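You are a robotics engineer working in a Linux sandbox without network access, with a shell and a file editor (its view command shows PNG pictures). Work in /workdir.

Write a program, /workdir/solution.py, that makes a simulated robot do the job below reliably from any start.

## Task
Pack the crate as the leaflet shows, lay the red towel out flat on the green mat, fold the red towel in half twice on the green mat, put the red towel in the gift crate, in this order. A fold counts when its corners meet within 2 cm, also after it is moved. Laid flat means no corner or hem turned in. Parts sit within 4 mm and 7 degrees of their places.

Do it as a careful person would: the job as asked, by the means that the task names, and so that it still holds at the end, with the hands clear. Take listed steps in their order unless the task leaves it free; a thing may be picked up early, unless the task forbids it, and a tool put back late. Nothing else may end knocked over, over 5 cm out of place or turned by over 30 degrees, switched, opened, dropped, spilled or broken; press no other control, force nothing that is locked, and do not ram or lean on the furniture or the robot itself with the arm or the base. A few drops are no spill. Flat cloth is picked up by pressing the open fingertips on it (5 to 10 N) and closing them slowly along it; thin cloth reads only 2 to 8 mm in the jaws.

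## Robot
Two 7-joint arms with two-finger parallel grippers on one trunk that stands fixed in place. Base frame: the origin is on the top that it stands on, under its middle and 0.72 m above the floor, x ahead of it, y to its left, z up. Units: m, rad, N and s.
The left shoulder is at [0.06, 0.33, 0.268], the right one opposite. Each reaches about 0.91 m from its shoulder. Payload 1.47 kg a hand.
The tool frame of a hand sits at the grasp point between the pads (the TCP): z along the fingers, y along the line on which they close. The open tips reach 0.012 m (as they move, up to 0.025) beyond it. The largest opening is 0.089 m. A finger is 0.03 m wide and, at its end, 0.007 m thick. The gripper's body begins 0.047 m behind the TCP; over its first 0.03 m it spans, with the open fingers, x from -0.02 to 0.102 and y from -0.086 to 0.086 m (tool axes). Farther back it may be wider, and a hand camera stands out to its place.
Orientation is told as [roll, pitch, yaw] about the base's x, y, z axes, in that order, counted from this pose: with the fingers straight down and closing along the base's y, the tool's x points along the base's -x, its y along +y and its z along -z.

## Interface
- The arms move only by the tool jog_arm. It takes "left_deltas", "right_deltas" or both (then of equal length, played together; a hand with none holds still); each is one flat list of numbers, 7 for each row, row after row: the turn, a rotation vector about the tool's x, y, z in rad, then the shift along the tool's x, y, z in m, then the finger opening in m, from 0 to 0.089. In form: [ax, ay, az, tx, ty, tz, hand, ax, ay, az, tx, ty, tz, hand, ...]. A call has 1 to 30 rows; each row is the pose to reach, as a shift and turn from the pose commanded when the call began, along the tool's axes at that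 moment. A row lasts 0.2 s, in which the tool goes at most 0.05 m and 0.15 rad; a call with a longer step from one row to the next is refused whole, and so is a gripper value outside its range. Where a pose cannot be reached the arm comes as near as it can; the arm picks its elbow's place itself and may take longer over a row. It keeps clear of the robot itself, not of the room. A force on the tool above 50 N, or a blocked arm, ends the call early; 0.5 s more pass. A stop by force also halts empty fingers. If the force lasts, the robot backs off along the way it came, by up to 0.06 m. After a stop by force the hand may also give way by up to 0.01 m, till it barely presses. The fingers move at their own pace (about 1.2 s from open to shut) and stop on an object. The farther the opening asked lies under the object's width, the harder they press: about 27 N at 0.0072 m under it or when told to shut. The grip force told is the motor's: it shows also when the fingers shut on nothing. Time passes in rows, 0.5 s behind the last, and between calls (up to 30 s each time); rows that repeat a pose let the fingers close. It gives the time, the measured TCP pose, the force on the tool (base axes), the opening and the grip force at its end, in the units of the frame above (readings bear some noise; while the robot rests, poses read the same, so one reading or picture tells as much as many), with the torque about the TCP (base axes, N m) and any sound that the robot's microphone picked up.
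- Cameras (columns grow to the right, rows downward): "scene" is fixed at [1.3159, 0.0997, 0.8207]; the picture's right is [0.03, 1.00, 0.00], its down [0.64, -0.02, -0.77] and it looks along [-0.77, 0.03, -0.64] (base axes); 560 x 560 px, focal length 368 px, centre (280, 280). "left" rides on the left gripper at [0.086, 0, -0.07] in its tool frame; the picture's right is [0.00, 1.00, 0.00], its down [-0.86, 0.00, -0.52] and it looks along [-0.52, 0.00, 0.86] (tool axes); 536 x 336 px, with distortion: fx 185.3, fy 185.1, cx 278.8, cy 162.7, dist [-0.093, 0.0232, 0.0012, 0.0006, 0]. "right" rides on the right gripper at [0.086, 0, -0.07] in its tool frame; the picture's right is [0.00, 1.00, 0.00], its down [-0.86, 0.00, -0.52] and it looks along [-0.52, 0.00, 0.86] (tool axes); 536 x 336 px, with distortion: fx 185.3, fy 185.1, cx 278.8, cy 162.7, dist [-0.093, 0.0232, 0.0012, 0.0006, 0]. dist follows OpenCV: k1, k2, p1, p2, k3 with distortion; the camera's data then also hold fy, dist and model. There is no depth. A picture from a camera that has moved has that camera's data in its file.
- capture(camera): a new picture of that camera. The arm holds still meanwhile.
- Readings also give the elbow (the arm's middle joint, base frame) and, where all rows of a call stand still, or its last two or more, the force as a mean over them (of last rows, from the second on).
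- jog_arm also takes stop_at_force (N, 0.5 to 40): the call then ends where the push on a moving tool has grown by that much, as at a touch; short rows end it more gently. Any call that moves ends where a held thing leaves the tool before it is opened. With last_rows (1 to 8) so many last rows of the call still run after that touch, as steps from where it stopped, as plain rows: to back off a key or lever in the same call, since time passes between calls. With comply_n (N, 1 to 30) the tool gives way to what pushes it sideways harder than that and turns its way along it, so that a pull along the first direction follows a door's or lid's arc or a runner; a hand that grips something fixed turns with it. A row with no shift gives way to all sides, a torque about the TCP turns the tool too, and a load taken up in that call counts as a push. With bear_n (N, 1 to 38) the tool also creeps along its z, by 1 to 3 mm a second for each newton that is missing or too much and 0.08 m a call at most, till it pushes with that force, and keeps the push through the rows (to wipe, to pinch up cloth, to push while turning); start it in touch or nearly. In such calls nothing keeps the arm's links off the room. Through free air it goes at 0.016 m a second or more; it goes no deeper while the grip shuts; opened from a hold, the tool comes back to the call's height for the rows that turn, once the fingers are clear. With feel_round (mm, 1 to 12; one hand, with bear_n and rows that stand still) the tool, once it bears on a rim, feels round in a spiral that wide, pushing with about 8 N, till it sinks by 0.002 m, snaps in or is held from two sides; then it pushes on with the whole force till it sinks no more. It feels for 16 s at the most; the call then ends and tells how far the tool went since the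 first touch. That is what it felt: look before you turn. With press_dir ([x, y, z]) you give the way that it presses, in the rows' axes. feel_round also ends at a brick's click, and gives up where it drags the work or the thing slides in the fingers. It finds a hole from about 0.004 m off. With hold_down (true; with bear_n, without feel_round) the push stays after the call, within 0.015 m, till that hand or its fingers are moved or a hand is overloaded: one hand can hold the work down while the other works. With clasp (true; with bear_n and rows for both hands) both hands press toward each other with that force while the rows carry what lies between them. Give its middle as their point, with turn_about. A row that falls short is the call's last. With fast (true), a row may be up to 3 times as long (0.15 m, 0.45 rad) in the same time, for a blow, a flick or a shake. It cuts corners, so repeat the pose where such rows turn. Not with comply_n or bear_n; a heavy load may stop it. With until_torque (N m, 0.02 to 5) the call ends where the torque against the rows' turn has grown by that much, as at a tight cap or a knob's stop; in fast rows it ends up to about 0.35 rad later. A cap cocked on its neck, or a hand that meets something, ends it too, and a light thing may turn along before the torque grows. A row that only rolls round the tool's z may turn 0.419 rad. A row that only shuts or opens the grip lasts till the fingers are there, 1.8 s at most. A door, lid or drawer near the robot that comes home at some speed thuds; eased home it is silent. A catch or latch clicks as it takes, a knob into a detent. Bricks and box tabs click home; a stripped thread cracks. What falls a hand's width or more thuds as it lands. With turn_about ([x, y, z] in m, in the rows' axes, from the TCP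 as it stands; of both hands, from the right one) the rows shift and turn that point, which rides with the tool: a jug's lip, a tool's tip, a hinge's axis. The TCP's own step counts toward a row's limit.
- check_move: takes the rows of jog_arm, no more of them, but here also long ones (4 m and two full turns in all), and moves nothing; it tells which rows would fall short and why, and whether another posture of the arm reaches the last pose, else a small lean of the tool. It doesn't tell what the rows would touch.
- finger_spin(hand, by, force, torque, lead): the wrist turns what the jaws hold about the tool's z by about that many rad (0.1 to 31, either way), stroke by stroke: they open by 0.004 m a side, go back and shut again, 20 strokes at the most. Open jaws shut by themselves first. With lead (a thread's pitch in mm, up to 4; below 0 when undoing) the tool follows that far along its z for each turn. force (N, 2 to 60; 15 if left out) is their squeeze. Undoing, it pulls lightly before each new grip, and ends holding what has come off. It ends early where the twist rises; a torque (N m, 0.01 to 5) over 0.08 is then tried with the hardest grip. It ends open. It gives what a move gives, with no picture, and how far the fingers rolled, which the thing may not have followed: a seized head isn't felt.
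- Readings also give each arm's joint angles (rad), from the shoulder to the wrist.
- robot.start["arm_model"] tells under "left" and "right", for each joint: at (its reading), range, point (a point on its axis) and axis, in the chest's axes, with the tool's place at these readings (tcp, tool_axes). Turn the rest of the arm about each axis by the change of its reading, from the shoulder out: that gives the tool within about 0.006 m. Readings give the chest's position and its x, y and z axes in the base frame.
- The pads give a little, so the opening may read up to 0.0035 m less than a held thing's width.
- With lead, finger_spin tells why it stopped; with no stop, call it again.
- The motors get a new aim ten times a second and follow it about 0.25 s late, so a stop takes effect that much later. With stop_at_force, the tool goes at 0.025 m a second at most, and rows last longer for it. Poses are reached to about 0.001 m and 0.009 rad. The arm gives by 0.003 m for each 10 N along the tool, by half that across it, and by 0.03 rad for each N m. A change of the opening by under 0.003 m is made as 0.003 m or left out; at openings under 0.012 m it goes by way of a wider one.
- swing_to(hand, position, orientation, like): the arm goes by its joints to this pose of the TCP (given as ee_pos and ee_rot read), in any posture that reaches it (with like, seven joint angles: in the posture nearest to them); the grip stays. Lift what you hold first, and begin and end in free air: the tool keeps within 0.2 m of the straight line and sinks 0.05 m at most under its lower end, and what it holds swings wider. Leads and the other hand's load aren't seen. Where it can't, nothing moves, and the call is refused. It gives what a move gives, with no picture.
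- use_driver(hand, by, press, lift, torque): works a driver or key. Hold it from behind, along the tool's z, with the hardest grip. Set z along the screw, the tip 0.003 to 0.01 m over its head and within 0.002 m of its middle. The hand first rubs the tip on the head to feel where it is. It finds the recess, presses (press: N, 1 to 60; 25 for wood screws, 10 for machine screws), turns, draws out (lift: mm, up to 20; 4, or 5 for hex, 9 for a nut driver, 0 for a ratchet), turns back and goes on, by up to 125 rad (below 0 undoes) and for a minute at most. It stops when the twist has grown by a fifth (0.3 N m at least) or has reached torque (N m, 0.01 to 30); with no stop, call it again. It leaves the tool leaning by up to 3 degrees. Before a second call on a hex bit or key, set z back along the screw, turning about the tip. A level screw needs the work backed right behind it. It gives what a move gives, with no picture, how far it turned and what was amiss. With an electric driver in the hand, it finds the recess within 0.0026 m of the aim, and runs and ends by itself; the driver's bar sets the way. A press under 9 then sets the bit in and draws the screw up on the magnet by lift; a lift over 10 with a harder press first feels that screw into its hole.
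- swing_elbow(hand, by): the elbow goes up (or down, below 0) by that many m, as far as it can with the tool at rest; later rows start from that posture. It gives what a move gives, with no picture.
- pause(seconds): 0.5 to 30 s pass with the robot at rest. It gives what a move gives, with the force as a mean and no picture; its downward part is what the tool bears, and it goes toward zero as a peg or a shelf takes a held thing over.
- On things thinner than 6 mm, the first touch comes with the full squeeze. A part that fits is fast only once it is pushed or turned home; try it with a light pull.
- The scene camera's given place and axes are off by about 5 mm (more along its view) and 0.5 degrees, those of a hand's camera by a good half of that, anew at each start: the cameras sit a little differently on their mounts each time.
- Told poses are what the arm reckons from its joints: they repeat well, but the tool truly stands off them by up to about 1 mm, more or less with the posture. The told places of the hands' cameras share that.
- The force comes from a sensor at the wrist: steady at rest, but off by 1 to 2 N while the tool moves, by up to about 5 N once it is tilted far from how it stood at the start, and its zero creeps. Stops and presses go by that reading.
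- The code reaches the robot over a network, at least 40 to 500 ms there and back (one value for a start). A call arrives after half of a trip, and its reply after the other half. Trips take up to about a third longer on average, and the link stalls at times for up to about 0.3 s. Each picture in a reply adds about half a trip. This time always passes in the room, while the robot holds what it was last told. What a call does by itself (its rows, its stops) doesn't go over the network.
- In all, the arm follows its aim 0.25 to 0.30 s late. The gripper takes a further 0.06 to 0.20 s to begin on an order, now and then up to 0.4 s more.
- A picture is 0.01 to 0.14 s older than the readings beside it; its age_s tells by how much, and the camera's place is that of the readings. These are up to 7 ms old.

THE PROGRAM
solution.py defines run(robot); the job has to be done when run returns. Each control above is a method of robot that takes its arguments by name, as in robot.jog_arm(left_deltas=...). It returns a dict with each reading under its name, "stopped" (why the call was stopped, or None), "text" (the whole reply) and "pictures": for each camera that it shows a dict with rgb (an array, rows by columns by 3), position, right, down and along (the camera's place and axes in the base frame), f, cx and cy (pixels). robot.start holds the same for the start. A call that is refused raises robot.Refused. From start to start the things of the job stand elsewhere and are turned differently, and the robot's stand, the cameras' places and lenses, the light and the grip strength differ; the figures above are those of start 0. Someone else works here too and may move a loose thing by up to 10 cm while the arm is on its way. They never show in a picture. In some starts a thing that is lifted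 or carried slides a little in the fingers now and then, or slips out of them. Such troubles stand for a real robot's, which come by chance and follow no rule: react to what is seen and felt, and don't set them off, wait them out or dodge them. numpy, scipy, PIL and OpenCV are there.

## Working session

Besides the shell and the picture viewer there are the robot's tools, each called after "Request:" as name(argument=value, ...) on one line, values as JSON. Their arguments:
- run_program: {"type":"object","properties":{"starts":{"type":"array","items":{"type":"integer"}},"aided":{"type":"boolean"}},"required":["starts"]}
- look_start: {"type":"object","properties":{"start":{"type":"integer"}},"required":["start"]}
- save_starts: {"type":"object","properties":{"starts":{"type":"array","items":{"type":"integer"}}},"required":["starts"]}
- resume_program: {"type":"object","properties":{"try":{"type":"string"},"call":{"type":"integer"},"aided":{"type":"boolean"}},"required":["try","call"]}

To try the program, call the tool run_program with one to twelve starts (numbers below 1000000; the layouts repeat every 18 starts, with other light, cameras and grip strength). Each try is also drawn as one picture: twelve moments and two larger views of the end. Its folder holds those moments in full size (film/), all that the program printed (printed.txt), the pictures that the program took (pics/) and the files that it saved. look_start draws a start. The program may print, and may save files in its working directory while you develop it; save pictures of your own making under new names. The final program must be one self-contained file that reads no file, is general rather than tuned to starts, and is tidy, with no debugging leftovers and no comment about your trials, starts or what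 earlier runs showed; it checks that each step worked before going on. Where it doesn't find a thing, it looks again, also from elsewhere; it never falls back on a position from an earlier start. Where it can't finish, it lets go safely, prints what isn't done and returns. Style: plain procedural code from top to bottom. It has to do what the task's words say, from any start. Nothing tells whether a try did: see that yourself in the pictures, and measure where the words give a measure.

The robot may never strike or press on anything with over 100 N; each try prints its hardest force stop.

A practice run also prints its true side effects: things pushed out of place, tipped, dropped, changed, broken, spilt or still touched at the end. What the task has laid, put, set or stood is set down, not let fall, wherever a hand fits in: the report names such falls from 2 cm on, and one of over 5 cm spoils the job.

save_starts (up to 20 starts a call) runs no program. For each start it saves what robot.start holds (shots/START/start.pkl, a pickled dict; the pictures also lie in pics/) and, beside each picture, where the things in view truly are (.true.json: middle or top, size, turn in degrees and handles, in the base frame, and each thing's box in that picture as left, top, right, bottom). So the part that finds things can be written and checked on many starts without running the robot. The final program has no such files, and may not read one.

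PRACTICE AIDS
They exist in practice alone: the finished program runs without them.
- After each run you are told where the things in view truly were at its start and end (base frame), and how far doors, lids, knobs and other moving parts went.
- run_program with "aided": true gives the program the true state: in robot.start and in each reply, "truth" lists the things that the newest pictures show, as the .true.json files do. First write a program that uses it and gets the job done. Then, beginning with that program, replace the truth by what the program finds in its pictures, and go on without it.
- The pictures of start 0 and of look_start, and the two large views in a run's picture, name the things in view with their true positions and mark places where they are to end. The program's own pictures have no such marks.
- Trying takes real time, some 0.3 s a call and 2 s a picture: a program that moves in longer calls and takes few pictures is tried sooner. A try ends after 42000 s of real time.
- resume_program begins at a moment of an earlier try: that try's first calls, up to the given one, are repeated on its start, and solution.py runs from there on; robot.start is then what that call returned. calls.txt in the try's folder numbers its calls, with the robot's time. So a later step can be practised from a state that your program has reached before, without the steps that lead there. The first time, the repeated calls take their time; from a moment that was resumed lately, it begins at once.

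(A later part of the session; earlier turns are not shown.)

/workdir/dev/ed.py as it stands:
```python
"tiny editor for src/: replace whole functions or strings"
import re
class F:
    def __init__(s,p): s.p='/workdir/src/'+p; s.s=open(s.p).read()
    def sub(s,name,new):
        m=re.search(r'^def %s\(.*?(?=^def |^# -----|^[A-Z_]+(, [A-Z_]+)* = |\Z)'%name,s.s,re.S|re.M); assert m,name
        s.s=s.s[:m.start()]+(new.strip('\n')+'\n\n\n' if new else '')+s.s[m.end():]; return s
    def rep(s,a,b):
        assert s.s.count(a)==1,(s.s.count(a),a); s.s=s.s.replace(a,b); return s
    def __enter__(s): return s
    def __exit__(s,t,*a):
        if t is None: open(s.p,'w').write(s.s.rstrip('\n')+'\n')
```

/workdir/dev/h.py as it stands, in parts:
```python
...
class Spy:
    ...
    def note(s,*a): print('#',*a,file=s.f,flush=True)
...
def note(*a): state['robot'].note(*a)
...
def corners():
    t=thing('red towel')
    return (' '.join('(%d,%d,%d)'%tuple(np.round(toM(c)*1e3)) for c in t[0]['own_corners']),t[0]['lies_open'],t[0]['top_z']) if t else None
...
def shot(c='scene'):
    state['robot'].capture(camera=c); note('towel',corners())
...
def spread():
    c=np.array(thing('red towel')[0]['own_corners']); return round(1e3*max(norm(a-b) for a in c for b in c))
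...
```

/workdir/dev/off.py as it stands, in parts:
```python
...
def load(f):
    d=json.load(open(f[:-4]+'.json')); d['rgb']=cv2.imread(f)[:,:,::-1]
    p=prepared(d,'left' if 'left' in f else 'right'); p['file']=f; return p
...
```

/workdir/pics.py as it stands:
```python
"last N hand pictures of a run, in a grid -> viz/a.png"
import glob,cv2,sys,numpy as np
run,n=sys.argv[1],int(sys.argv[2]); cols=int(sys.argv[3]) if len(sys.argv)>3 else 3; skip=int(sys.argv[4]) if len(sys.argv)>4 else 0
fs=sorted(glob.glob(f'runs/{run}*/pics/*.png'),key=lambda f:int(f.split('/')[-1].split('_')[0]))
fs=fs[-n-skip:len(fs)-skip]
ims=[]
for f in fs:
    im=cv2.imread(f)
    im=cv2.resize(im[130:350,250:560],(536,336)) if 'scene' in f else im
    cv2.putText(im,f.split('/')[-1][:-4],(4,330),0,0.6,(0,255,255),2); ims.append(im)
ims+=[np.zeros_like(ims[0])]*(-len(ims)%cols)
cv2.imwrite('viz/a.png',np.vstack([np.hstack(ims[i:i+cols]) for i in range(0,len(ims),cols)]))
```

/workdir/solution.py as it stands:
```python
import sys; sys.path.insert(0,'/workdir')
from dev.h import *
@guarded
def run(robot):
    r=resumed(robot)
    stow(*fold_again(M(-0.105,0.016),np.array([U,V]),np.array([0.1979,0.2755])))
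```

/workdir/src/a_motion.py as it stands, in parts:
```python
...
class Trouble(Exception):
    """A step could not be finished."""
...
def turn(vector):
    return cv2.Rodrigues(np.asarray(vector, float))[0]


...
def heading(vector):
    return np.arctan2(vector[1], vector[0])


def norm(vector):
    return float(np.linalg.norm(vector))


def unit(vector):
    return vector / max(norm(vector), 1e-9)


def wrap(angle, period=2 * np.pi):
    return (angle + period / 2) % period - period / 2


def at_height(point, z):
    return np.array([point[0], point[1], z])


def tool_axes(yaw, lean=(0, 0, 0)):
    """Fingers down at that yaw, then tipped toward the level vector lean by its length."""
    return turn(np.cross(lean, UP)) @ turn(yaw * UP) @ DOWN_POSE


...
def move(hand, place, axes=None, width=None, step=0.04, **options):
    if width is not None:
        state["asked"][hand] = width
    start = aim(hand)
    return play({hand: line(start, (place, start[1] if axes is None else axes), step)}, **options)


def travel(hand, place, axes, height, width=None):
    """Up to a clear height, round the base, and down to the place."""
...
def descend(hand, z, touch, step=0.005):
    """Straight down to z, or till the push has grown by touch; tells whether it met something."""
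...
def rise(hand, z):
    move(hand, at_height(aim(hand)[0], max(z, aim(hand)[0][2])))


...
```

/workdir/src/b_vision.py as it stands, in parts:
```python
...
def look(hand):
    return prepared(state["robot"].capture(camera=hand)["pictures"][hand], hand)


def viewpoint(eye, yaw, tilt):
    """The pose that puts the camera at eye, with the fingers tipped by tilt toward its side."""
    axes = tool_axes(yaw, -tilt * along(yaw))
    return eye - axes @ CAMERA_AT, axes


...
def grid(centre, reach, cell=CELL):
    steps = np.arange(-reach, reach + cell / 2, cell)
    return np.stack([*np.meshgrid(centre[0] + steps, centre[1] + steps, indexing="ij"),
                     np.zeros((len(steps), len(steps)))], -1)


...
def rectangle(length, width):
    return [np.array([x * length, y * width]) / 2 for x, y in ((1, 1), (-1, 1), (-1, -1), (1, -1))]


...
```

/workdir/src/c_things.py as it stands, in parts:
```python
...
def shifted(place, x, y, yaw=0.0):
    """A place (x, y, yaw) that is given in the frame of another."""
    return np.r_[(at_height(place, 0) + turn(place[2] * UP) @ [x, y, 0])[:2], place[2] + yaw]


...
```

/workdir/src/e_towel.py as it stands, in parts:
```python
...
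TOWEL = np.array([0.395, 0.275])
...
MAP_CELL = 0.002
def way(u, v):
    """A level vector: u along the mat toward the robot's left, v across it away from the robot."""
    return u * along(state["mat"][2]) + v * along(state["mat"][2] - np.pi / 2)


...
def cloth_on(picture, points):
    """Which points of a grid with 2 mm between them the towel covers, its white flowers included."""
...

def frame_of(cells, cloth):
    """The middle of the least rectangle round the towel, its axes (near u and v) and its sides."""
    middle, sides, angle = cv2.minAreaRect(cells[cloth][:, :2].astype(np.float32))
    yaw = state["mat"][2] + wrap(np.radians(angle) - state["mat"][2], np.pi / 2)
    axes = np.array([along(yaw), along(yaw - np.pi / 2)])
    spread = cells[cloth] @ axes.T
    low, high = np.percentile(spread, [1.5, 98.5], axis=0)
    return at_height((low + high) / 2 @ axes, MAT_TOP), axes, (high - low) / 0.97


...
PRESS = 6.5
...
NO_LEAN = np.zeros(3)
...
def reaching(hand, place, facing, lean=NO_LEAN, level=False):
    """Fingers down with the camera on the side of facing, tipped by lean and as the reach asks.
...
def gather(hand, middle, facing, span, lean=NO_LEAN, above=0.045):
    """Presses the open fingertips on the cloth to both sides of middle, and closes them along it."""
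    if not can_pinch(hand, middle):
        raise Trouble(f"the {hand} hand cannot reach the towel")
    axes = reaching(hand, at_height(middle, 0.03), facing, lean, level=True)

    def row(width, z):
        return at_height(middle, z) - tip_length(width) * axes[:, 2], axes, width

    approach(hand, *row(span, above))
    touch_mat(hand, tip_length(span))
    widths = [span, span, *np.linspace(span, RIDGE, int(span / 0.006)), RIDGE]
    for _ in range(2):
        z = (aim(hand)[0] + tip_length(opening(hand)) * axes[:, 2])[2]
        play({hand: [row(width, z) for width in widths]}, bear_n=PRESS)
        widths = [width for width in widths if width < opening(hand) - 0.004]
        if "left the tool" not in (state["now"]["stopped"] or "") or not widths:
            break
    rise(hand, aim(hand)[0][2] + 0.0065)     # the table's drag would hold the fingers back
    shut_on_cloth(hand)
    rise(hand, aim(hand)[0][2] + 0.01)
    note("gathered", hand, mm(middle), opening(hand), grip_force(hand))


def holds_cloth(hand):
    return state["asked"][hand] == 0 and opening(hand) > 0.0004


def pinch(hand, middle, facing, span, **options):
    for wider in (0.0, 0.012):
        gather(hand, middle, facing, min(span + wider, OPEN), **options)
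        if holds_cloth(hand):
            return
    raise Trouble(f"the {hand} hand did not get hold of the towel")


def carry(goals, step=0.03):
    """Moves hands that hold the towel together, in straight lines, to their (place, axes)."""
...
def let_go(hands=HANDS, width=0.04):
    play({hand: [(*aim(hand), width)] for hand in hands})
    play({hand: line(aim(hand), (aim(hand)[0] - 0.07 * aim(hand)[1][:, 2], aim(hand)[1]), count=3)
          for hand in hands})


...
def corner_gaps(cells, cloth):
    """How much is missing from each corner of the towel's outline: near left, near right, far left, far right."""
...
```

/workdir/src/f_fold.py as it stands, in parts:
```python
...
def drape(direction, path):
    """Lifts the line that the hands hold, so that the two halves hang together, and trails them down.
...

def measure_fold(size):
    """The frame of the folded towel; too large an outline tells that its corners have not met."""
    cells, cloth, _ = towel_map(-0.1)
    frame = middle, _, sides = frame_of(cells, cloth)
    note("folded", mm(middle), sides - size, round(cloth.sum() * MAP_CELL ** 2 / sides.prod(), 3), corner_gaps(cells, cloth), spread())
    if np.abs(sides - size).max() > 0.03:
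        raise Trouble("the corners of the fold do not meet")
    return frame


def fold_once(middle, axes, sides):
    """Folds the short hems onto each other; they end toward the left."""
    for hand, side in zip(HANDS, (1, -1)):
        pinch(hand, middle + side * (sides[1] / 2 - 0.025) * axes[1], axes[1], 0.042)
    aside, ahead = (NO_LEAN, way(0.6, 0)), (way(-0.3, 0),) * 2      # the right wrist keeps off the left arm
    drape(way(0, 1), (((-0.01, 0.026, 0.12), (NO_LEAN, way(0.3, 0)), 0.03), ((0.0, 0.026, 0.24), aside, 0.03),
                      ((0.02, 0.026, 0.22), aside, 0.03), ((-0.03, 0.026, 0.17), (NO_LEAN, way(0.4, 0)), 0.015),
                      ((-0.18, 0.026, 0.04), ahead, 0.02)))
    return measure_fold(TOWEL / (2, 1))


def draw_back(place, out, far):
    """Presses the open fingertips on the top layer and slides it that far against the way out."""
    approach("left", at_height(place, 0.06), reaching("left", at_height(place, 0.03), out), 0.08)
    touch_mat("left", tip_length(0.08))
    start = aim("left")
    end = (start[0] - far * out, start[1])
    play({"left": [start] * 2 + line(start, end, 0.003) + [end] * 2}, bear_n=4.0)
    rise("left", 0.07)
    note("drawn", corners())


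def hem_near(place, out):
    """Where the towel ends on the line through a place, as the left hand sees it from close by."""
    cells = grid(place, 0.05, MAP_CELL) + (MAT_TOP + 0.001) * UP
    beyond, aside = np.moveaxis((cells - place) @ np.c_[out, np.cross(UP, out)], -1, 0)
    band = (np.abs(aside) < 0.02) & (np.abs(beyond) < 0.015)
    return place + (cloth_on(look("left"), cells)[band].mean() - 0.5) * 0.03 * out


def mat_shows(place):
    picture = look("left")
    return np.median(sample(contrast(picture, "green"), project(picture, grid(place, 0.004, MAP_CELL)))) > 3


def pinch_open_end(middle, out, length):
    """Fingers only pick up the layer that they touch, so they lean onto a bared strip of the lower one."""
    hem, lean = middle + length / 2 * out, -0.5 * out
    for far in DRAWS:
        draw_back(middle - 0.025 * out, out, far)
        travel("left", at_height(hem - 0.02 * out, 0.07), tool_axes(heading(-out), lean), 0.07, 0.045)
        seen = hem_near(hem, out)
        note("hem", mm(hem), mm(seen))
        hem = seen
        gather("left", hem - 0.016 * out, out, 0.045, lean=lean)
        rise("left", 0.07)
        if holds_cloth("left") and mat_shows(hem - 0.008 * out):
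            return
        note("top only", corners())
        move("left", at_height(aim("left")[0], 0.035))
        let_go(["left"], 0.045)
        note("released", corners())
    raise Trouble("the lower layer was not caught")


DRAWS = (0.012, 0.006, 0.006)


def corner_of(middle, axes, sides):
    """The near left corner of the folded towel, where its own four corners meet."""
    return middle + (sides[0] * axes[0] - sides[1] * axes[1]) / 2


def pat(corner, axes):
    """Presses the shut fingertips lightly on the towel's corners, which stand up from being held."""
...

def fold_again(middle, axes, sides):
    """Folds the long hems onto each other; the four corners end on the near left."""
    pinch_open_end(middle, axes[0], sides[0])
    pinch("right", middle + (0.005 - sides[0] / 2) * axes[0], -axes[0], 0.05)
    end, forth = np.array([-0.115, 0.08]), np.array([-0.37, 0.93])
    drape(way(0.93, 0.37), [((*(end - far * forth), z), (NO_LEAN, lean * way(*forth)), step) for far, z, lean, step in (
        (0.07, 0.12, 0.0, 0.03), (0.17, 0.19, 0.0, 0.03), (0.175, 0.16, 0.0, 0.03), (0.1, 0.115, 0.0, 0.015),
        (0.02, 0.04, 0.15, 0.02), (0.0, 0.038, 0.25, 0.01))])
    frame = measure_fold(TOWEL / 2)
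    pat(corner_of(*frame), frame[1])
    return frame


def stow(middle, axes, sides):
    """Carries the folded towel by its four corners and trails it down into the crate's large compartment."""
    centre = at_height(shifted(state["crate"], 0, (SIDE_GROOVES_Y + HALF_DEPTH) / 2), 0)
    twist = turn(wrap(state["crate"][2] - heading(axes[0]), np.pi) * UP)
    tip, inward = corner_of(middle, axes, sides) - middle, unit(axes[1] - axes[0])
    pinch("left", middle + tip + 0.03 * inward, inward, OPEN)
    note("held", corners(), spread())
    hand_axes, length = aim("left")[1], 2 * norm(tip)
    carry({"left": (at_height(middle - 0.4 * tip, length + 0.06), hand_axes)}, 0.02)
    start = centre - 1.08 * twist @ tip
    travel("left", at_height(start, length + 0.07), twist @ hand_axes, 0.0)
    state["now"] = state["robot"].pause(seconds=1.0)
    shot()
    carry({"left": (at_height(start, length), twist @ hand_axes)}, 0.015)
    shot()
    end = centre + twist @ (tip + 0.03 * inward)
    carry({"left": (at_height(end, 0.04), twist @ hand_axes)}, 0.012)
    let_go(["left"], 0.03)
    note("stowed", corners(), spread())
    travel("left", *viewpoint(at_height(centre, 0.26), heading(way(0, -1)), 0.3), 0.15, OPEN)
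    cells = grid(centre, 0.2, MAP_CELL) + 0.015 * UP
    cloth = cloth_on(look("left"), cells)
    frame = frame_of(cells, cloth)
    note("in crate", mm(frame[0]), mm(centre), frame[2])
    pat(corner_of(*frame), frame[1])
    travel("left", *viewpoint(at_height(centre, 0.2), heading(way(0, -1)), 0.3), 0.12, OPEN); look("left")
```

View /workdir/viz/a.png

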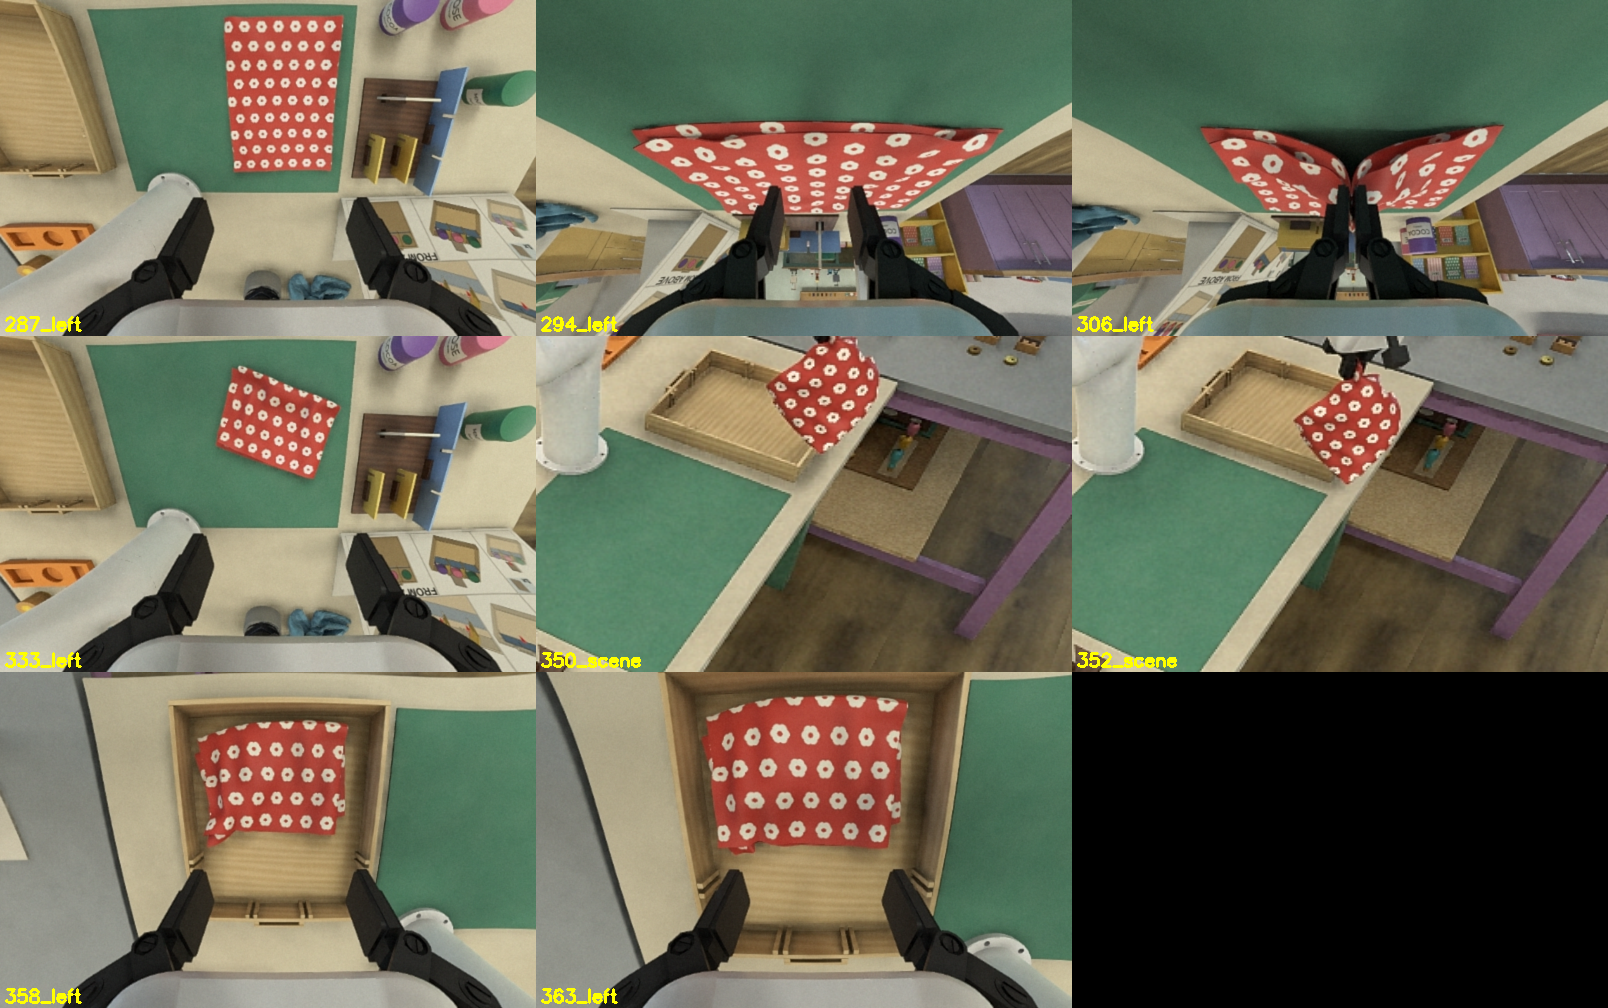

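```bash
cd /workdir; grep -v '^#' runs/085_start13/log.txt | sed -n 1,17p | sed -E 's/ q=\[[^]]*\]//; s/ T=\[[^]]*\]//' | cut -c1-190; echo; grep -v '^#' runs/086_start13/log.txt | sed -n 1,28p | sed -E 's/ q=\[[^]]*\]//; s/ T=\[[^]]*\]//' | cut -c1-190; python - <<'EOF'
import cv2,numpy as np
a=[cv2.imread(f) for f in('runs/085_start13/pics/306_left.png','runs/086_start13/pics/306_left.png')]
b=[cv2.imread(f) for f in('runs/085_start13/pics/330_left.png','runs/086_start13/pics/333_left.png')]
A=np.hstack([cv2.resize(i[110:260,120:440],None,fx=3,fy=3,interpolation=cv2.INTER_CUBIC) for i in a])
B=np.hstack([cv2.resize(i[20:150,200:360],None,fx=6,fy=6,interpolation=cv2.INTER_CUBIC) for i in b])
cv2.imwrite('viz/a.png',np.vstack([A,B]))
EOF
```

```text
1 jog_a t=460.5 (4) l n=15 p=[0.3925, 0.2863, 0.06] r=[0.002, -0.002, -0.787] F=[0.6, -0.3, 0.1] w=0.08 g=0.1  
2 jog_a t=462.6 (2) l n=7 p=[0.3931, 0.2861, 0.0305] r=[0.002, -0.002, -0.787] F=[0.3, -0.1, -0.1] w=0.08 g=0.1 {'stop_at_force': 3.0} 
3 jog_a t=465.0 (8) l n=17 p=[0.3933, 0.2868, 0.0212] r=[0.002, -0.002, -0.787] F=[-0.4, 0.0, 1.0] w=0.08 g=1.0 {'stop_at_force': 3.0} ["stopped in row 9 (left hand): the force on the tool c
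4 jog_a t=467.4 (13) l n=9 p=[0.4031, 0.2772, 0.0208] r=[0.002, 0.0, -0.787] F=[-2.0, 1.3, 4.3] w=0.0804 g=1.4 {'bear_n': 4.0} 
5 jog_a t=468.5 (4) l n=2 p=[0.4035, 0.2766, 0.0684] r=[0.0, 0.0, -0.787] F=[-0.1, 0.0, -0.6] w=0.08 g=0.1  
6 jog_a t=470.4 (2) l n=4 p=[0.3194, 0.3611, 0.0722] r=[-0.003, -0.508, -0.784] F=[0.4, -0.8, -1.1] w=0.0448 g=0.1  
7 capture {'camera': 'left'}
8 jog_a t=472.5 (2) l n=5 p=[0.3093, 0.3716, 0.0646] r=[-0.002, -0.503, -0.787] F=[0.0, -0.6, -0.9] w=0.0448 g=0.2  
9 jog_a t=474.4 (2) l n=6 p=[0.3089, 0.3718, 0.0377] r=[-0.002, -0.503, -0.787] F=[0.0, -0.8, -1.0] w=0.0448 g=0.0 {'stop_at_force': 3.0} 
10 jog_a t=476.4 (7) l n=16 p=[0.3095, 0.3718, 0.0312] r=[-0.002, -0.501, -0.787] F=[-0.1, -0.1, -0.1] w=0.0448 g=0.4 {'stop_at_force': 3.0} ["stopped in row 7 (left hand): the force on the 
11 jog_a t=480.6 (28) l n=10 p=[0.3094, 0.3716, 0.0325] r=[0.002, -0.497, -0.786] F=[-1.7, -0.1, 7.4] w=0.0128 g=2.2 {'bear_n': 6.5} 
12 jog_a t=481.5 (5) l n=1 p=[0.3087, 0.3711, 0.0368] r=[0.002, -0.497, -0.786] F=[0.1, -0.2, -1.1] w=0.012 g=0.0  
13 jog_a t=483.0 (8) l n=1 p=[0.3089, 0.3712, 0.0369] r=[0.002, -0.499, -0.786] F=[0.4, -0.2, -1.0] w=0.004 g=27.8  
14 jog_a t=483.9 (5) l n=1 p=[0.3085, 0.3707, 0.0468] r=[0.002, -0.497, -0.787] F=[0.4, -0.4, -1.2] w=0.004 g=27.7  
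15 jog_a t=484.7 (5) l n=1 p=[0.3087, 0.371, 0.0687] r=[0.002, -0.497, -0.785] F=[0.3, -0.8, -1.6] w=0.004 g=27.8  
16 capture {'camera': 'left'}
17 jog_a t=488.8 (23) r n=15 p=[0.3896, 0.0465, 0.3409] r=[0.002, -0.002, -2.285] F=[0.6, 0.1, 0.4] w=0.0284 g=0.1  

1 jog_a t=460.3 (3) l n=15 p=[0.3934, 0.2867, 0.0601] r=[0.0, -0.002, -0.785] F=[0.2, -0.1, 0.0] w=0.08 g=0.0  
2 jog_a t=462.2 (1) l n=6 p=[0.3932, 0.2865, 0.0305] r=[0.002, -0.002, -0.787] F=[0.2, 0.3, -0.4] w=0.08 g=0.1 {'stop_at_force': 3.0} 
3 jog_a t=464.6 (6) l n=16 p=[0.3935, 0.2868, 0.021] r=[0.002, -0.002, -0.787] F=[-0.6, -0.2, 1.2] w=0.08 g=0.9 {'stop_at_force': 3.0} ["stopped in row 9 (left hand): the force on the tool c
4 jog_a t=467.1 (9) l n=9 p=[0.4013, 0.2792, 0.0207] r=[0.002, -0.002, -0.785] F=[-1.5, 1.7, 3.9] w=0.0804 g=1.4 {'bear_n': 4.0} 
5 jog_a t=468.2 (3) l n=2 p=[0.4016, 0.2781, 0.0692] r=[0.003, -0.003, -0.787] F=[0.5, -0.2, 0.0] w=0.08 g=0.2  
6 jog_a t=470.1 (1) l n=4 p=[0.3199, 0.3603, 0.0685] r=[-0.002, -0.503, -0.783] F=[0.4, -0.1, -1.4] w=0.0448 g=0.1  
7 capture {'camera': 'left'}
8 jog_a t=472.2 (2) l n=5 p=[0.3099, 0.3709, 0.0651] r=[-0.004, -0.499, -0.785] F=[0.0, -0.4, -1.2] w=0.0448 g=0.0  
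9 jog_a t=474.1 (2) l n=6 p=[0.3103, 0.3705, 0.0379] r=[-0.002, -0.497, -0.786] F=[0.3, -0.5, -1.0] w=0.0448 g=0.0 {'stop_at_force': 3.0} 
10 jog_a t=476.1 (5) l n=16 p=[0.3103, 0.3713, 0.0319] r=[-0.002, -0.497, -0.786] F=[-0.1, -0.2, -0.2] w=0.0448 g=0.3 {'stop_at_force': 3.0} ["stopped in row 7 (left hand): the force on the 
11 jog_a t=480.4 (15) l n=10 p=[0.3126, 0.3722, 0.0324] r=[0.012, -0.504, -0.791] F=[0.8, 1.7, 9.7] w=0.0128 g=1.7 {'bear_n': 6.5} 
12 jog_a t=481.3 (4) l n=1 p=[0.3099, 0.3699, 0.0347] r=[0.002, -0.501, -0.789] F=[0.2, -0.6, -0.7] w=0.0124 g=0.1  
13 jog_a t=487.0 (26) l n=1 p=[0.3103, 0.3703, 0.0355] r=[0.004, -0.503, -0.787] F=[0.9, 0.2, 0.9] w=0.004 g=6.8  
14 jog_a t=488.0 (4) l n=1 p=[0.31, 0.3701, 0.035] r=[-0.002, -0.496, -0.785] F=[0.3, -0.7, -1.1] w=0.0096 g=0.0  
15 jog_a t=493.7 (17) l n=1 p=[0.31, 0.3701, 0.0349] r=[-0.004, -0.496, -0.785] F=[0.3, -0.7, -1.1] w=0.0036 g=10.7  
16 jog_a t=494.6 (3) l n=1 p=[0.3098, 0.3699, 0.0449] r=[-0.002, -0.494, -0.785] F=[0.5, -0.6, -1.5] w=0.0036 g=10.6  
17 jog_a t=495.4 (3) l n=1 p=[0.31, 0.3698, 0.069] r=[0.004, -0.503, -0.787] F=[0.1, -0.9, -1.6] w=0.0036 g=10.8  
18 capture {'camera': 'left'}
19 jog_a t=499.3 (14) r n=15 p=[0.3888, 0.0465, 0.3406] r=[0.0, -0.004, -2.292] F=[0.0, -0.6, 0.1] w=0.0284 g=0.1  
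20 jog_a t=503.2 (15) r n=15 p=[0.4416, 0.239, 0.0681] r=[0.0, 0.0, 2.356] F=[-0.1, -0.1, 0.1] w=0.0504 g=0.0  
21 jog_a t=505.3 (7) r n=7 p=[0.4421, 0.2392, 0.0383] r=[-0.002, -0.002, 2.356] F=[-0.1, -0.3, 0.4] w=0.0504 g=0.0 {'stop_at_force': 3.0} 
22 jog_a t=507.9 (10) r n=16 p=[0.4419, 0.2395, 0.0276] r=[-0.002, -0.002, 2.358] F=[-0.3, -1.1, 1.3] w=0.0504 g=0.1 {'stop_at_force': 3.0} ["stopped in row 10 (right hand): the force on the
23 jog_a t=512.2 (25) r n=11 p=[0.4431, 0.24, 0.0297] r=[-0.007, -0.002, 2.358] F=[-1.3, -1.7, 6.6] w=0.0128 g=2.2 {'bear_n': 6.5} 
24 jog_a t=513.1 (5) r n=1 p=[0.4423, 0.2385, 0.031] r=[-0.002, 0.004, 2.358] F=[0.1, -0.5, 0.3] w=0.0124 g=0.6  
25 jog_a t=518.8 (20) r n=1 p=[0.4425, 0.2388, 0.0315] r=[-0.003, 0.004, 2.358] F=[1.0, -0.1, 1.3] w=0.0036 g=2.7  
26 jog_a t=519.9 (4) r n=1 p=[0.4419, 0.2384, 0.0316] r=[-0.003, 0.004, 2.358] F=[0.1, -0.3, 0.0] w=0.0096 g=0.0  
27 jog_a t=525.5 (19) r n=1 p=[0.442, 0.2384, 0.0316] r=[-0.003, 0.004, 2.358] F=[-0.1, -0.6, 0.1] w=0.0032 g=11.4  
28 jog_a t=526.4 (4) r n=1 p=[0.4416, 0.2388, 0.0408] r=[-0.002, 0.004, 2.358] F=[0.0, -0.3, 0.2] w=0.0032 g=11.8  
```

View /workdir/viz/a.png

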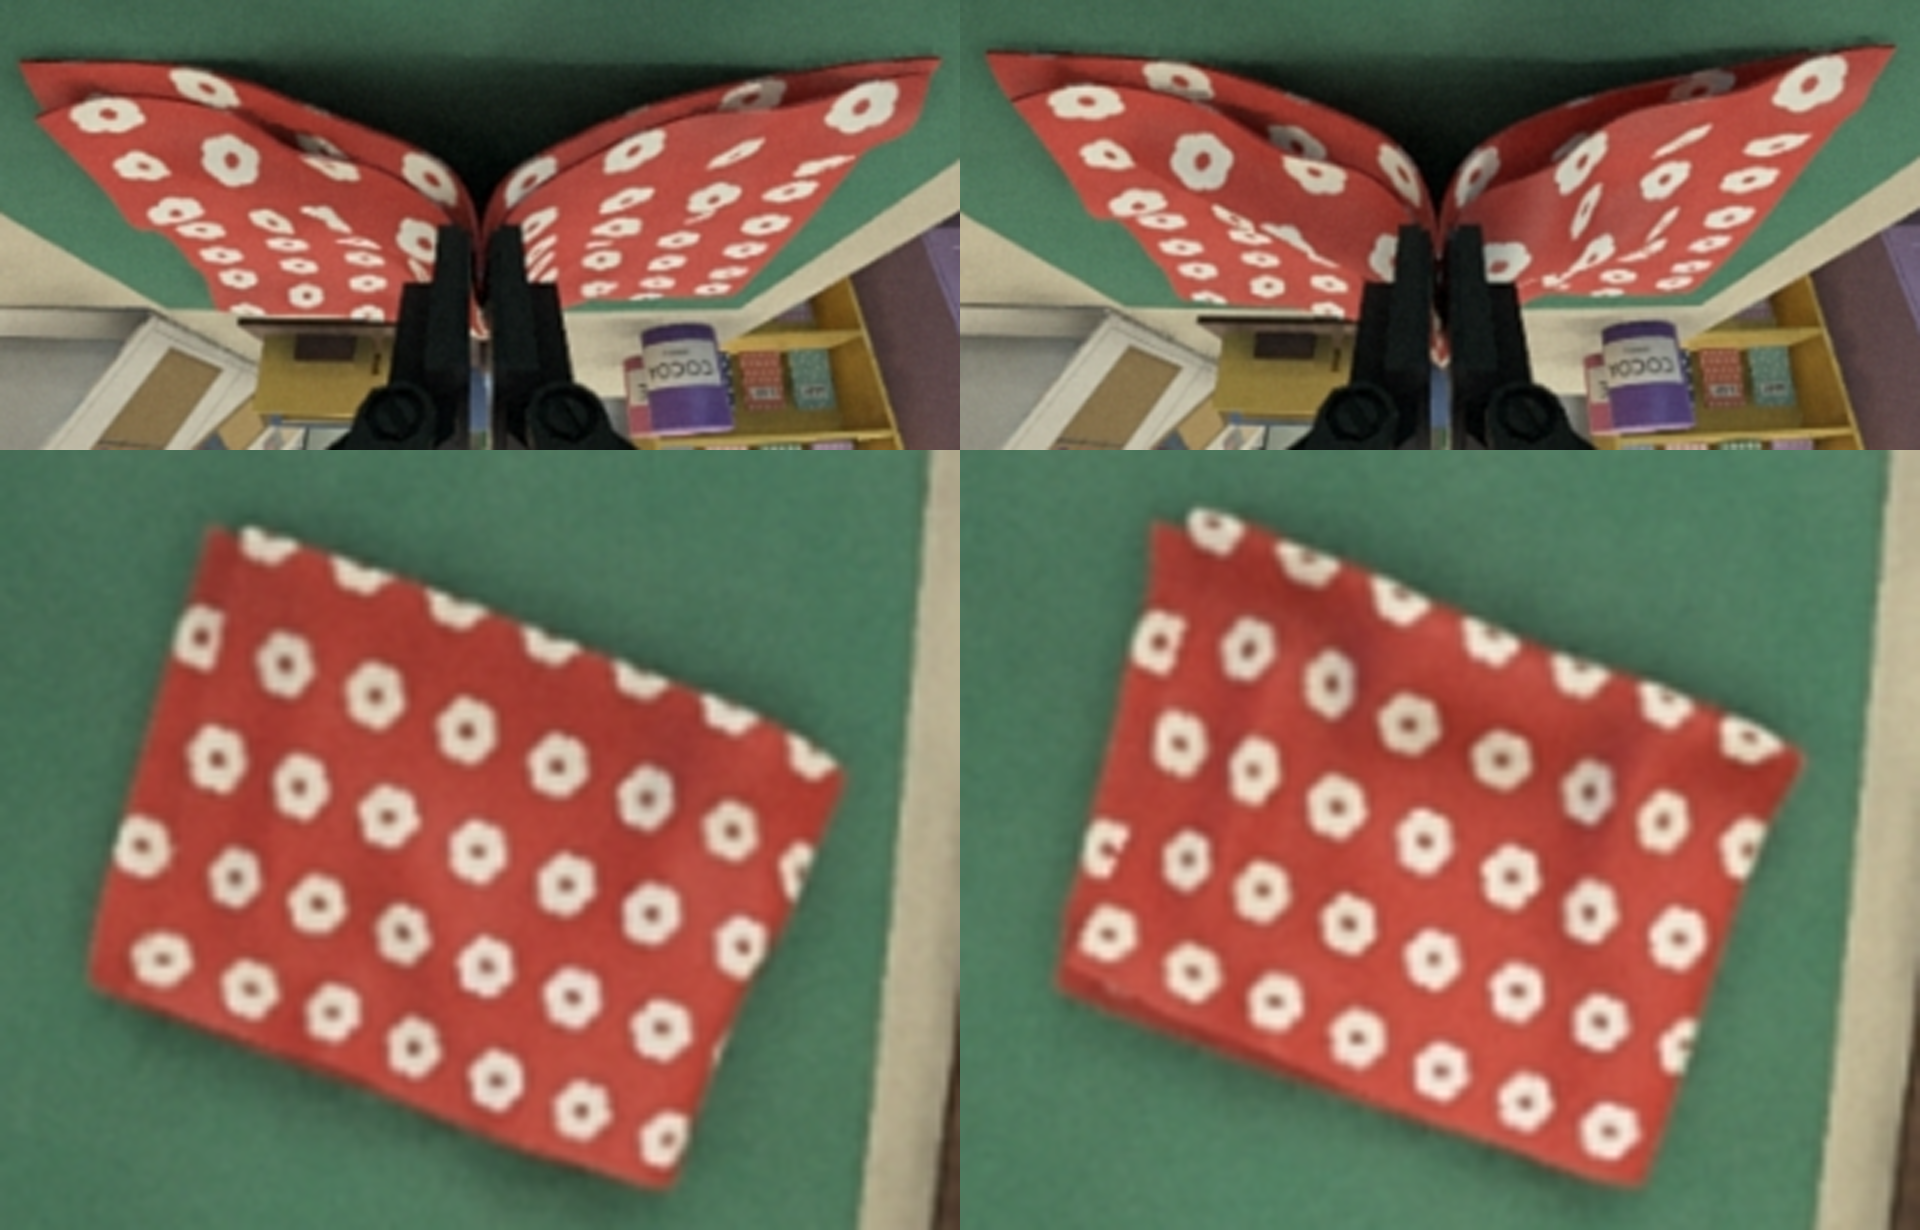

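```bash
cd /workdir; for r in 057 059; do echo == $r; cat runs/${r}_start*/solution.py | tail -n +5 | cut -c1-200; grep '^#' runs/${r}_start*/log.txt | cut -c1-140; done; grep -l press_dir runs/*/solution.py | head
```

```text
== 057
    r=resumed(robot); h='left'; k=variant()
    lo=np.array([-0.2131,-0.0495]); hi=np.array([-0.0166,0.0919]); mid=(lo+hi)/2
    shift=np.array([0.385,0.065])-mid
    if k=='A': e,inw,L=np.array([lo[0],mid[1]]),np.array([1,0.]),0.198
    if k=='E': e,inw,L=np.array([hi[0],mid[1]-0.02]),np.array([-1,0.]),0.198
    if k=='D': e,inw,L=np.array([mid[0]+0.03,lo[1]]),np.array([0,1.]),0.14
    W=inw[0]*U+inw[1]*V
    cam=np.cross(W,UP); cam=cam*np.sign(cam@(V-0.5*U)) if k!='D' else -U
    ax=tool_axes(heading(-cam),0.08*W)
    sweep(h,M(*e)+0.016*W,ax,0.05,0.0,W); shot(h)
    move(h,M(*e,L+0.06)+0.5*L*W,step=0.02); r.pause(seconds=1); shot(); note(spread())
    far=M(*(e+shift))+(L-0.03)*W
    travel(h,far+(L+0.07)*UP,ax,L+0.07); r.pause(seconds=1); shot()
    move(h,far+(L+0.012)*UP,step=0.015); shot()
    move(h,M(*(e+shift),0.036)+0.03*W,step=0.012); shot()
    play({h:[(*aim(h),0.03)]}); rise(h,0.15); note(spread())
    travel('left',*viewpoint(M(0.385,0.06,0.22),rad(-135),0.35),0.12,OPEN); shot('left')
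# variant E
# swept left 0.0036 [-0.1  3.   5.7] 27.3
# towel ('(-26,-28,2) (-58,-33,12) (-40,-35,26) (-57,-36,51)', 0.24, 0.054)
# towel ('(-33,55,86) (-91,24,196) (-99,-35,243) (-110,-37,266)', 0.13, 0.269)
# 217
# towel ('(393,86,93) (339,67,203) (330,8,252) (320,6,275)', 0.13, 0.278)
# towel ('(377,104,30) (337,69,147) (330,9,196) (320,7,219)', 0.13, 0.222)
# towel ('(356,159,3) (429,26,3) (468,10,23) (452,8,47)', 0.25, 0.057)
# 197
# towel ('(358,158,3) (427,25,3) (484,8,8) (477,8,24)', 0.27, 0.057)
== 059
    r=resumed(robot); h='left'; k=variant()
    lo=np.array([-0.2131,-0.0495]); hi=np.array([-0.0166,0.0919]); mid=(lo+hi)/2
    shift=np.array([0.385,0.065])-mid
    if k=='B': e,o,inw=np.array([hi[0],lo[1]]),np.array([lo[0],hi[1]]),np.array([-1,1.])
    if k=='C': o,e,inw=np.array([hi[0],lo[1]]),np.array([lo[0],hi[1]]),np.array([1,-1.])
    W=unit(inw[0]*U+inw[1]*V); D=unit(M(*o)-M(*e)); L=0.235
    ax=tool_axes(heading(U-V))
    sweep(h,M(*e)+0.028*W,ax,0.089,0.0); shot(h)
    move(h,M(*e,L+0.06)+0.7*L*D,step=0.02); r.pause(seconds=1); shot(); note(spread())
    far=M(*(o+shift))-0.01*D
    travel(h,far+(L+0.07)*UP,ax,L+0.07); r.pause(seconds=1); shot()
    move(h,far+(L+0.0)*UP,step=0.015); shot()
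    move(h,M(*(e+shift),0.036)+0.028*W,step=0.012); shot()
    play({h:[(*aim(h),0.03)]}); rise(h,0.15); note(spread())
    travel('left',*viewpoint(M(0.385,0.06,0.22),rad(-135),0.35),0.12,OPEN); shot('left')
# variant C
# swept left 0.004 [ 0.2 -1.3  7.7] 27.5
# towel ('(-26,-28,1) (-28,-47,1) (-28,-50,2) (-42,-47,19)', 0.19, 0.056)
# towel ('(-30,8,129) (-27,-38,118) (-28,-69,124) (-14,-76,141)', 0.1, 0.309)
# 87
# towel ('(523,13,144) (528,-36,133) (522,-66,137) (540,-74,155)', 0.1, 0.323)
# towel ('(524,13,72) (530,-35,61) (524,-67,65) (542,-74,83)', 0.1, 0.252)
# towel ('(449,52,3) (459,-18,3) (442,-40,3) (431,-37,9)', 0.2, 0.054)
# 93
# towel ('(449,52,3) (460,-18,3) (443,-41,3) (431,-37,10)', 0.22, 0.057)
```

```bash
cd /workdir/dev; python - <<'EOF'
from ed import F
with F('e_towel.py') as f:
    f.rep('''bear_n=PRESS)''','''bear_n=PRESS, press_dir=list(-axes[2]))''')
with F('f_fold.py') as f:
    f.sub('pinch_open_end','''def pinch_open_end(middle, axes, sides):
    """Fingers only pick up the layer that they touch, so they lean onto a bared strip of the lower one."""
    out = axes[0]
    hem, lean = middle + sides[0] / 2 * out, -LEAN * out
    for far in DRAWS:
        draw_back(middle - 0.025 * out, out, far)
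        travel("left", at_height(hem + 0.03 * out, 0.07), tool_axes(heading(out), lean), 0.07, 0.045)
        seen = hem_near(hem, out)
        note("hem", mm(hem), mm(seen))
        hem = seen
        gather("left", hem - (0.003 + 0.015 * np.cos(LEAN)) * out, -out, 0.045, lean=lean)
        rise("left", 0.07)
        note("tent", corners())
        if holds_cloth("left") and mat_shows(corner_of(middle, axes, sides - (0.03, 0.016))):
            return
        note("top only", corners())
        move("left", at_height(aim("left")[0], 0.035))
        let_go(["left"], 0.045)
        note("released", corners())
    raise Trouble("the lower layer was not caught")
''')
    f.rep("DRAWS = (0.012, 0.006, 0.006)","DRAWS, LEAN = (0.011, 0.006, 0.006), 0.9")
    f.rep('reaching("left", at_height(place, 0.03), out), 0.08)','reaching("left", at_height(place, 0.03), -out), 0.08)')
    f.sub('fold_again','''def fold_again(middle, axes, sides):
    """Folds the long hems onto each other; the four corners end on the far left."""
    pinch_open_end(middle, axes, sides)
    pinch("right", middle + (0.006 - sides[0] / 2) * axes[0], axes[0], 0.05)
    end, forth = np.array([-0.03, -0.045]), np.array([0.64, -0.77])
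    drape(way(0.77, 0.64), [((*(end - far * forth), z), (NO_LEAN, lean * way(*forth)), step) for far, z, lean, step in (
        (0.11, 0.14, 0.0, 0.03), (0.17, 0.19, 0.0, 0.03), (0.175, 0.16, 0.0, 0.03), (0.1, 0.115, 0.0, 0.015),
        (0.02, 0.04, 0.15, 0.02), (0.0, 0.038, 0.25, 0.01))])
    return measure_fold(TOWEL / 2)
''')
    f.rep('''    frame = middle, _, sides = frame_of(cells, cloth)''','''    frame = middle, _, sides = frame_of(cells, cloth, direction)''')
    f.rep('def measure_fold(size):','def measure_fold(size, direction):')
    f.rep('measure_fold(TOWEL / (2, 1))','measure_fold(TOWEL / (2, 1), way(1, 0))')
    f.rep('measure_fold(TOWEL / 2)','measure_fold(TOWEL / 2, way(0.77, 0.64))')
    f.rep(', corner_gaps(cells, cloth), spread())',', spread())')
    f.sub('corner_of','''def corner_of(middle, axes, sides):
    """The near left corner of a rectangle."""
    return middle + (sides[0] * axes[0] - sides[1] * axes[1]) / 2
''')
    f.sub('pat','''def pat(place, facing):
    """Presses the shut fingertips lightly on the towel's corners, which stand up from being held."""
    travel("left", at_height(place, 0.08), reaching("left", at_height(place, 0.03), facing), 0.09, 0.0)
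    descend("left", 0.02, 3.0, step=0.003)
    rise("left", 0.09)
    note("patted", corners(), spread())
''')
    f.sub('stow','''def stow(middle, axes, sides):
    """Carries the folded towel by its four corners and trails it down into the crate's large compartment."""
    centre = at_height(shifted(state["crate"], 0, (SIDE_GROOVES_Y + HALF_DEPTH) / 2), 0)
    twist = turn((state["crate"][2] - heading(axes[0])) * UP)
    tip, inward = sides @ axes / 2, -unit(axes[0] + axes[1])
    pinch("left", middle + tip + 0.028 * inward, inward, OPEN)
    note("held", corners(), spread())
    hand_axes, length = aim("left")[1], 2 * norm(tip)
    carry({"left": (at_height(middle - 0.4 * tip, length + 0.06), hand_axes)}, 0.02)
    start = centre - 1.08 * twist @ tip
    travel("left", at_height(start, length + 0.07), twist @ hand_axes, 0.0)
    state["now"] = state["robot"].pause(seconds=1.0)
    shot()
    carry({"left": (at_height(start, length), twist @ hand_axes)}, 0.015)
    shot()
    end = centre + twist @ (tip + 0.028 * inward)
    carry({"left": (at_height(end, 0.04), twist @ hand_axes)}, 0.012)
    let_go(["left"], 0.03)
    note("stowed", corners(), spread())
    travel("left", *viewpoint(at_height(centre, 0.26), heading(way(0, -1)), 0.3), 0.15, OPEN)
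    cells = grid(centre, 0.2, MAP_CELL) + 0.015 * UP
    cloth = cloth_on(look("left"), cells)
    middle, axes, sides = frame_of(cells, cloth, twist @ axes[0])
    note("in crate", mm(middle), mm(centre), sides)
    pat(middle + (sides / 2 - (0.014, 0.01)) @ axes, -axes[0])
    travel("left", *viewpoint(at_height(centre, 0.2), heading(way(0, -1)), 0.3), 0.12, OPEN); look("left")
''')
with F('e_towel.py') as f:
    f.rep('''def frame_of(cells, cloth):
    """The middle of the least rectangle round the towel, its axes (near u and v) and its sides."""''','''def frame_of(cells, cloth, direction=None):
    """The middle of the least rectangle round the towel, its axes (the first near u or direction) and its sides."""
    near = state["mat"][2] if direction is None else heading(direction)''')
    f.rep('''yaw = state["mat"][2] + wrap(np.radians(angle) - state["mat"][2], np.pi / 2)''','''yaw = near + wrap(np.radians(angle) - near, np.pi / 2)''')
EOF
cd ..; python - <<'EOF'
import pickle,numpy as np
c=pickle.load(open('dev/cal/13.pkl','rb')); print(c['crate'],c['mat'])
EOF
sed -i 's/r=resumed(robot)/r=resumed(robot); print(state["crate"])/' solution.py
```

```text
[0.03537382 0.65766318 5.49713155] [0.29078247 0.36863794 2.35417002]
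```

Request:
resume_program(try="079_start13", call=245, aided=true)

```text
start 13: the program ran to its end; ended at 608 s after 70 calls; force stops 0; side effects: none; picture: runs/087_start13/film.png
truly, at the start (base frame, m): long divider middle [0.544, 0.056, 0.031], turned -135.0 degrees; short divider middle [0.47, 0.067, 0.031], turned -135.0 degrees; short divider middle [0.428, 0.11, 0.031], turned -135.0 degrees; greeting board middle [0.527, 0.166, 0.049], turned 135.0 degrees; tea tin middle [0.661, 0.059, 0.035], turned -73.0 degrees; candle tin middle [0.694, 0.203, 0.031], turned -126.0 degrees; cocoa tin middle [0.61, 0.27, 0.033], turned -108.0 degrees; red towel middle [0.269, 0.386, 0.025], its own corners [[0.279, 0.375, 0.004], [0.181, 0.463, 0.009], [0.311, 0.311, 0.047], [0.346, 0.314, 0.004]], 20% lying open; green mat top [0.29, 0.368, 0.003], turned 135.0 degrees; gift crate leaflet middle [0.409, -0.148, 0.133], turned 136.0 degrees
truly, at the end (base frame, m): long divider middle [0.544, 0.056, 0.031], turned -135.0 degrees; short divider middle [0.47, 0.067, 0.031], turned -135.0 degrees; short divider middle [0.428, 0.11, 0.031], turned -135.0 degrees; greeting board middle [0.527, 0.166, 0.049], turned 135.0 degrees; tea tin middle [0.661, 0.059, 0.035], turned -73.0 degrees; candle tin middle [0.694, 0.203, 0.031], turned -126.0 degrees; cocoa tin middle [0.61, 0.27, 0.033], turned -108.0 degrees; red towel middle [0.074, 0.688, 0.013], its own corners [[0.076, 0.572, 0.007], [0.074, 0.576, 0.006], [0.077, 0.578, 0.006], [0.06, 0.598, 0.006]], 25% lying open; green mat top [0.29, 0.368, 0.003], turned 135.0 degrees; gift crate top [0.064, 0.686, 0.005], turned 135.0 degrees; gift crate middle [0.032, 0.654,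 0.021], turned 135.0 degrees; gift crate leaflet middle [0.409, -0.148, 0.133], turned 136.0 degrees
[0.0354 0.6577 5.4971]
```

```bash
cd /workdir; grep '^#' runs/087_start13/log.txt | cut -c1-170; python pics.py 087 7
```

```text
# drawn ('(-13,150,3) (-11,153,1) (-12,-121,1) (-16,-117,14)', 0.52, 0.017)
# hem (-6,16,0) (-6,16,0)
# gathered left (-18,16,0) 0.0027 27.6
# tent ('(4,124,3) (6,126,1) (4,-96,1) (-1,-93,12)', 0.46, 0.062)
# gathered right (-198,16,0) 0.0036 27.4
# hangs ('(-73,142,43) (-68,144,41) (-67,144,44) (-54,122,50)', 0.09, 0.184)
# map ('(-44,99,3) (-41,99,3) (-37,97,2) (-38,86,1)', 0.26, 0.023)
# folded (-66,-16,0) [ 0.0012 -0.0007] 0.995 14
# gathered left (-42,74,0) 0.006 17.2
# held ('(-42,95,38) (-43,90,26) (-40,87,19) (-41,74,18)', 0.21, 0.062) 29
# towel ('(477,123,308) (482,129,291) (484,133,284) (492,141,284)', 0.11, 0.322)
# towel ('(477,123,238) (483,129,221) (484,133,215) (492,141,214)', 0.12, 0.253)
# stowed ('(292,2,18) (298,1,14) (301,1,7) (320,6,3)', 0.24, 0.041) 32
# in crate (380,79,0) (385,64,-3) [0.1917 0.1313]
# patted ('(296,-7,4) (300,-6,3) (299,-2,3) (325,0,3)', 0.25, 0.031) 31
```

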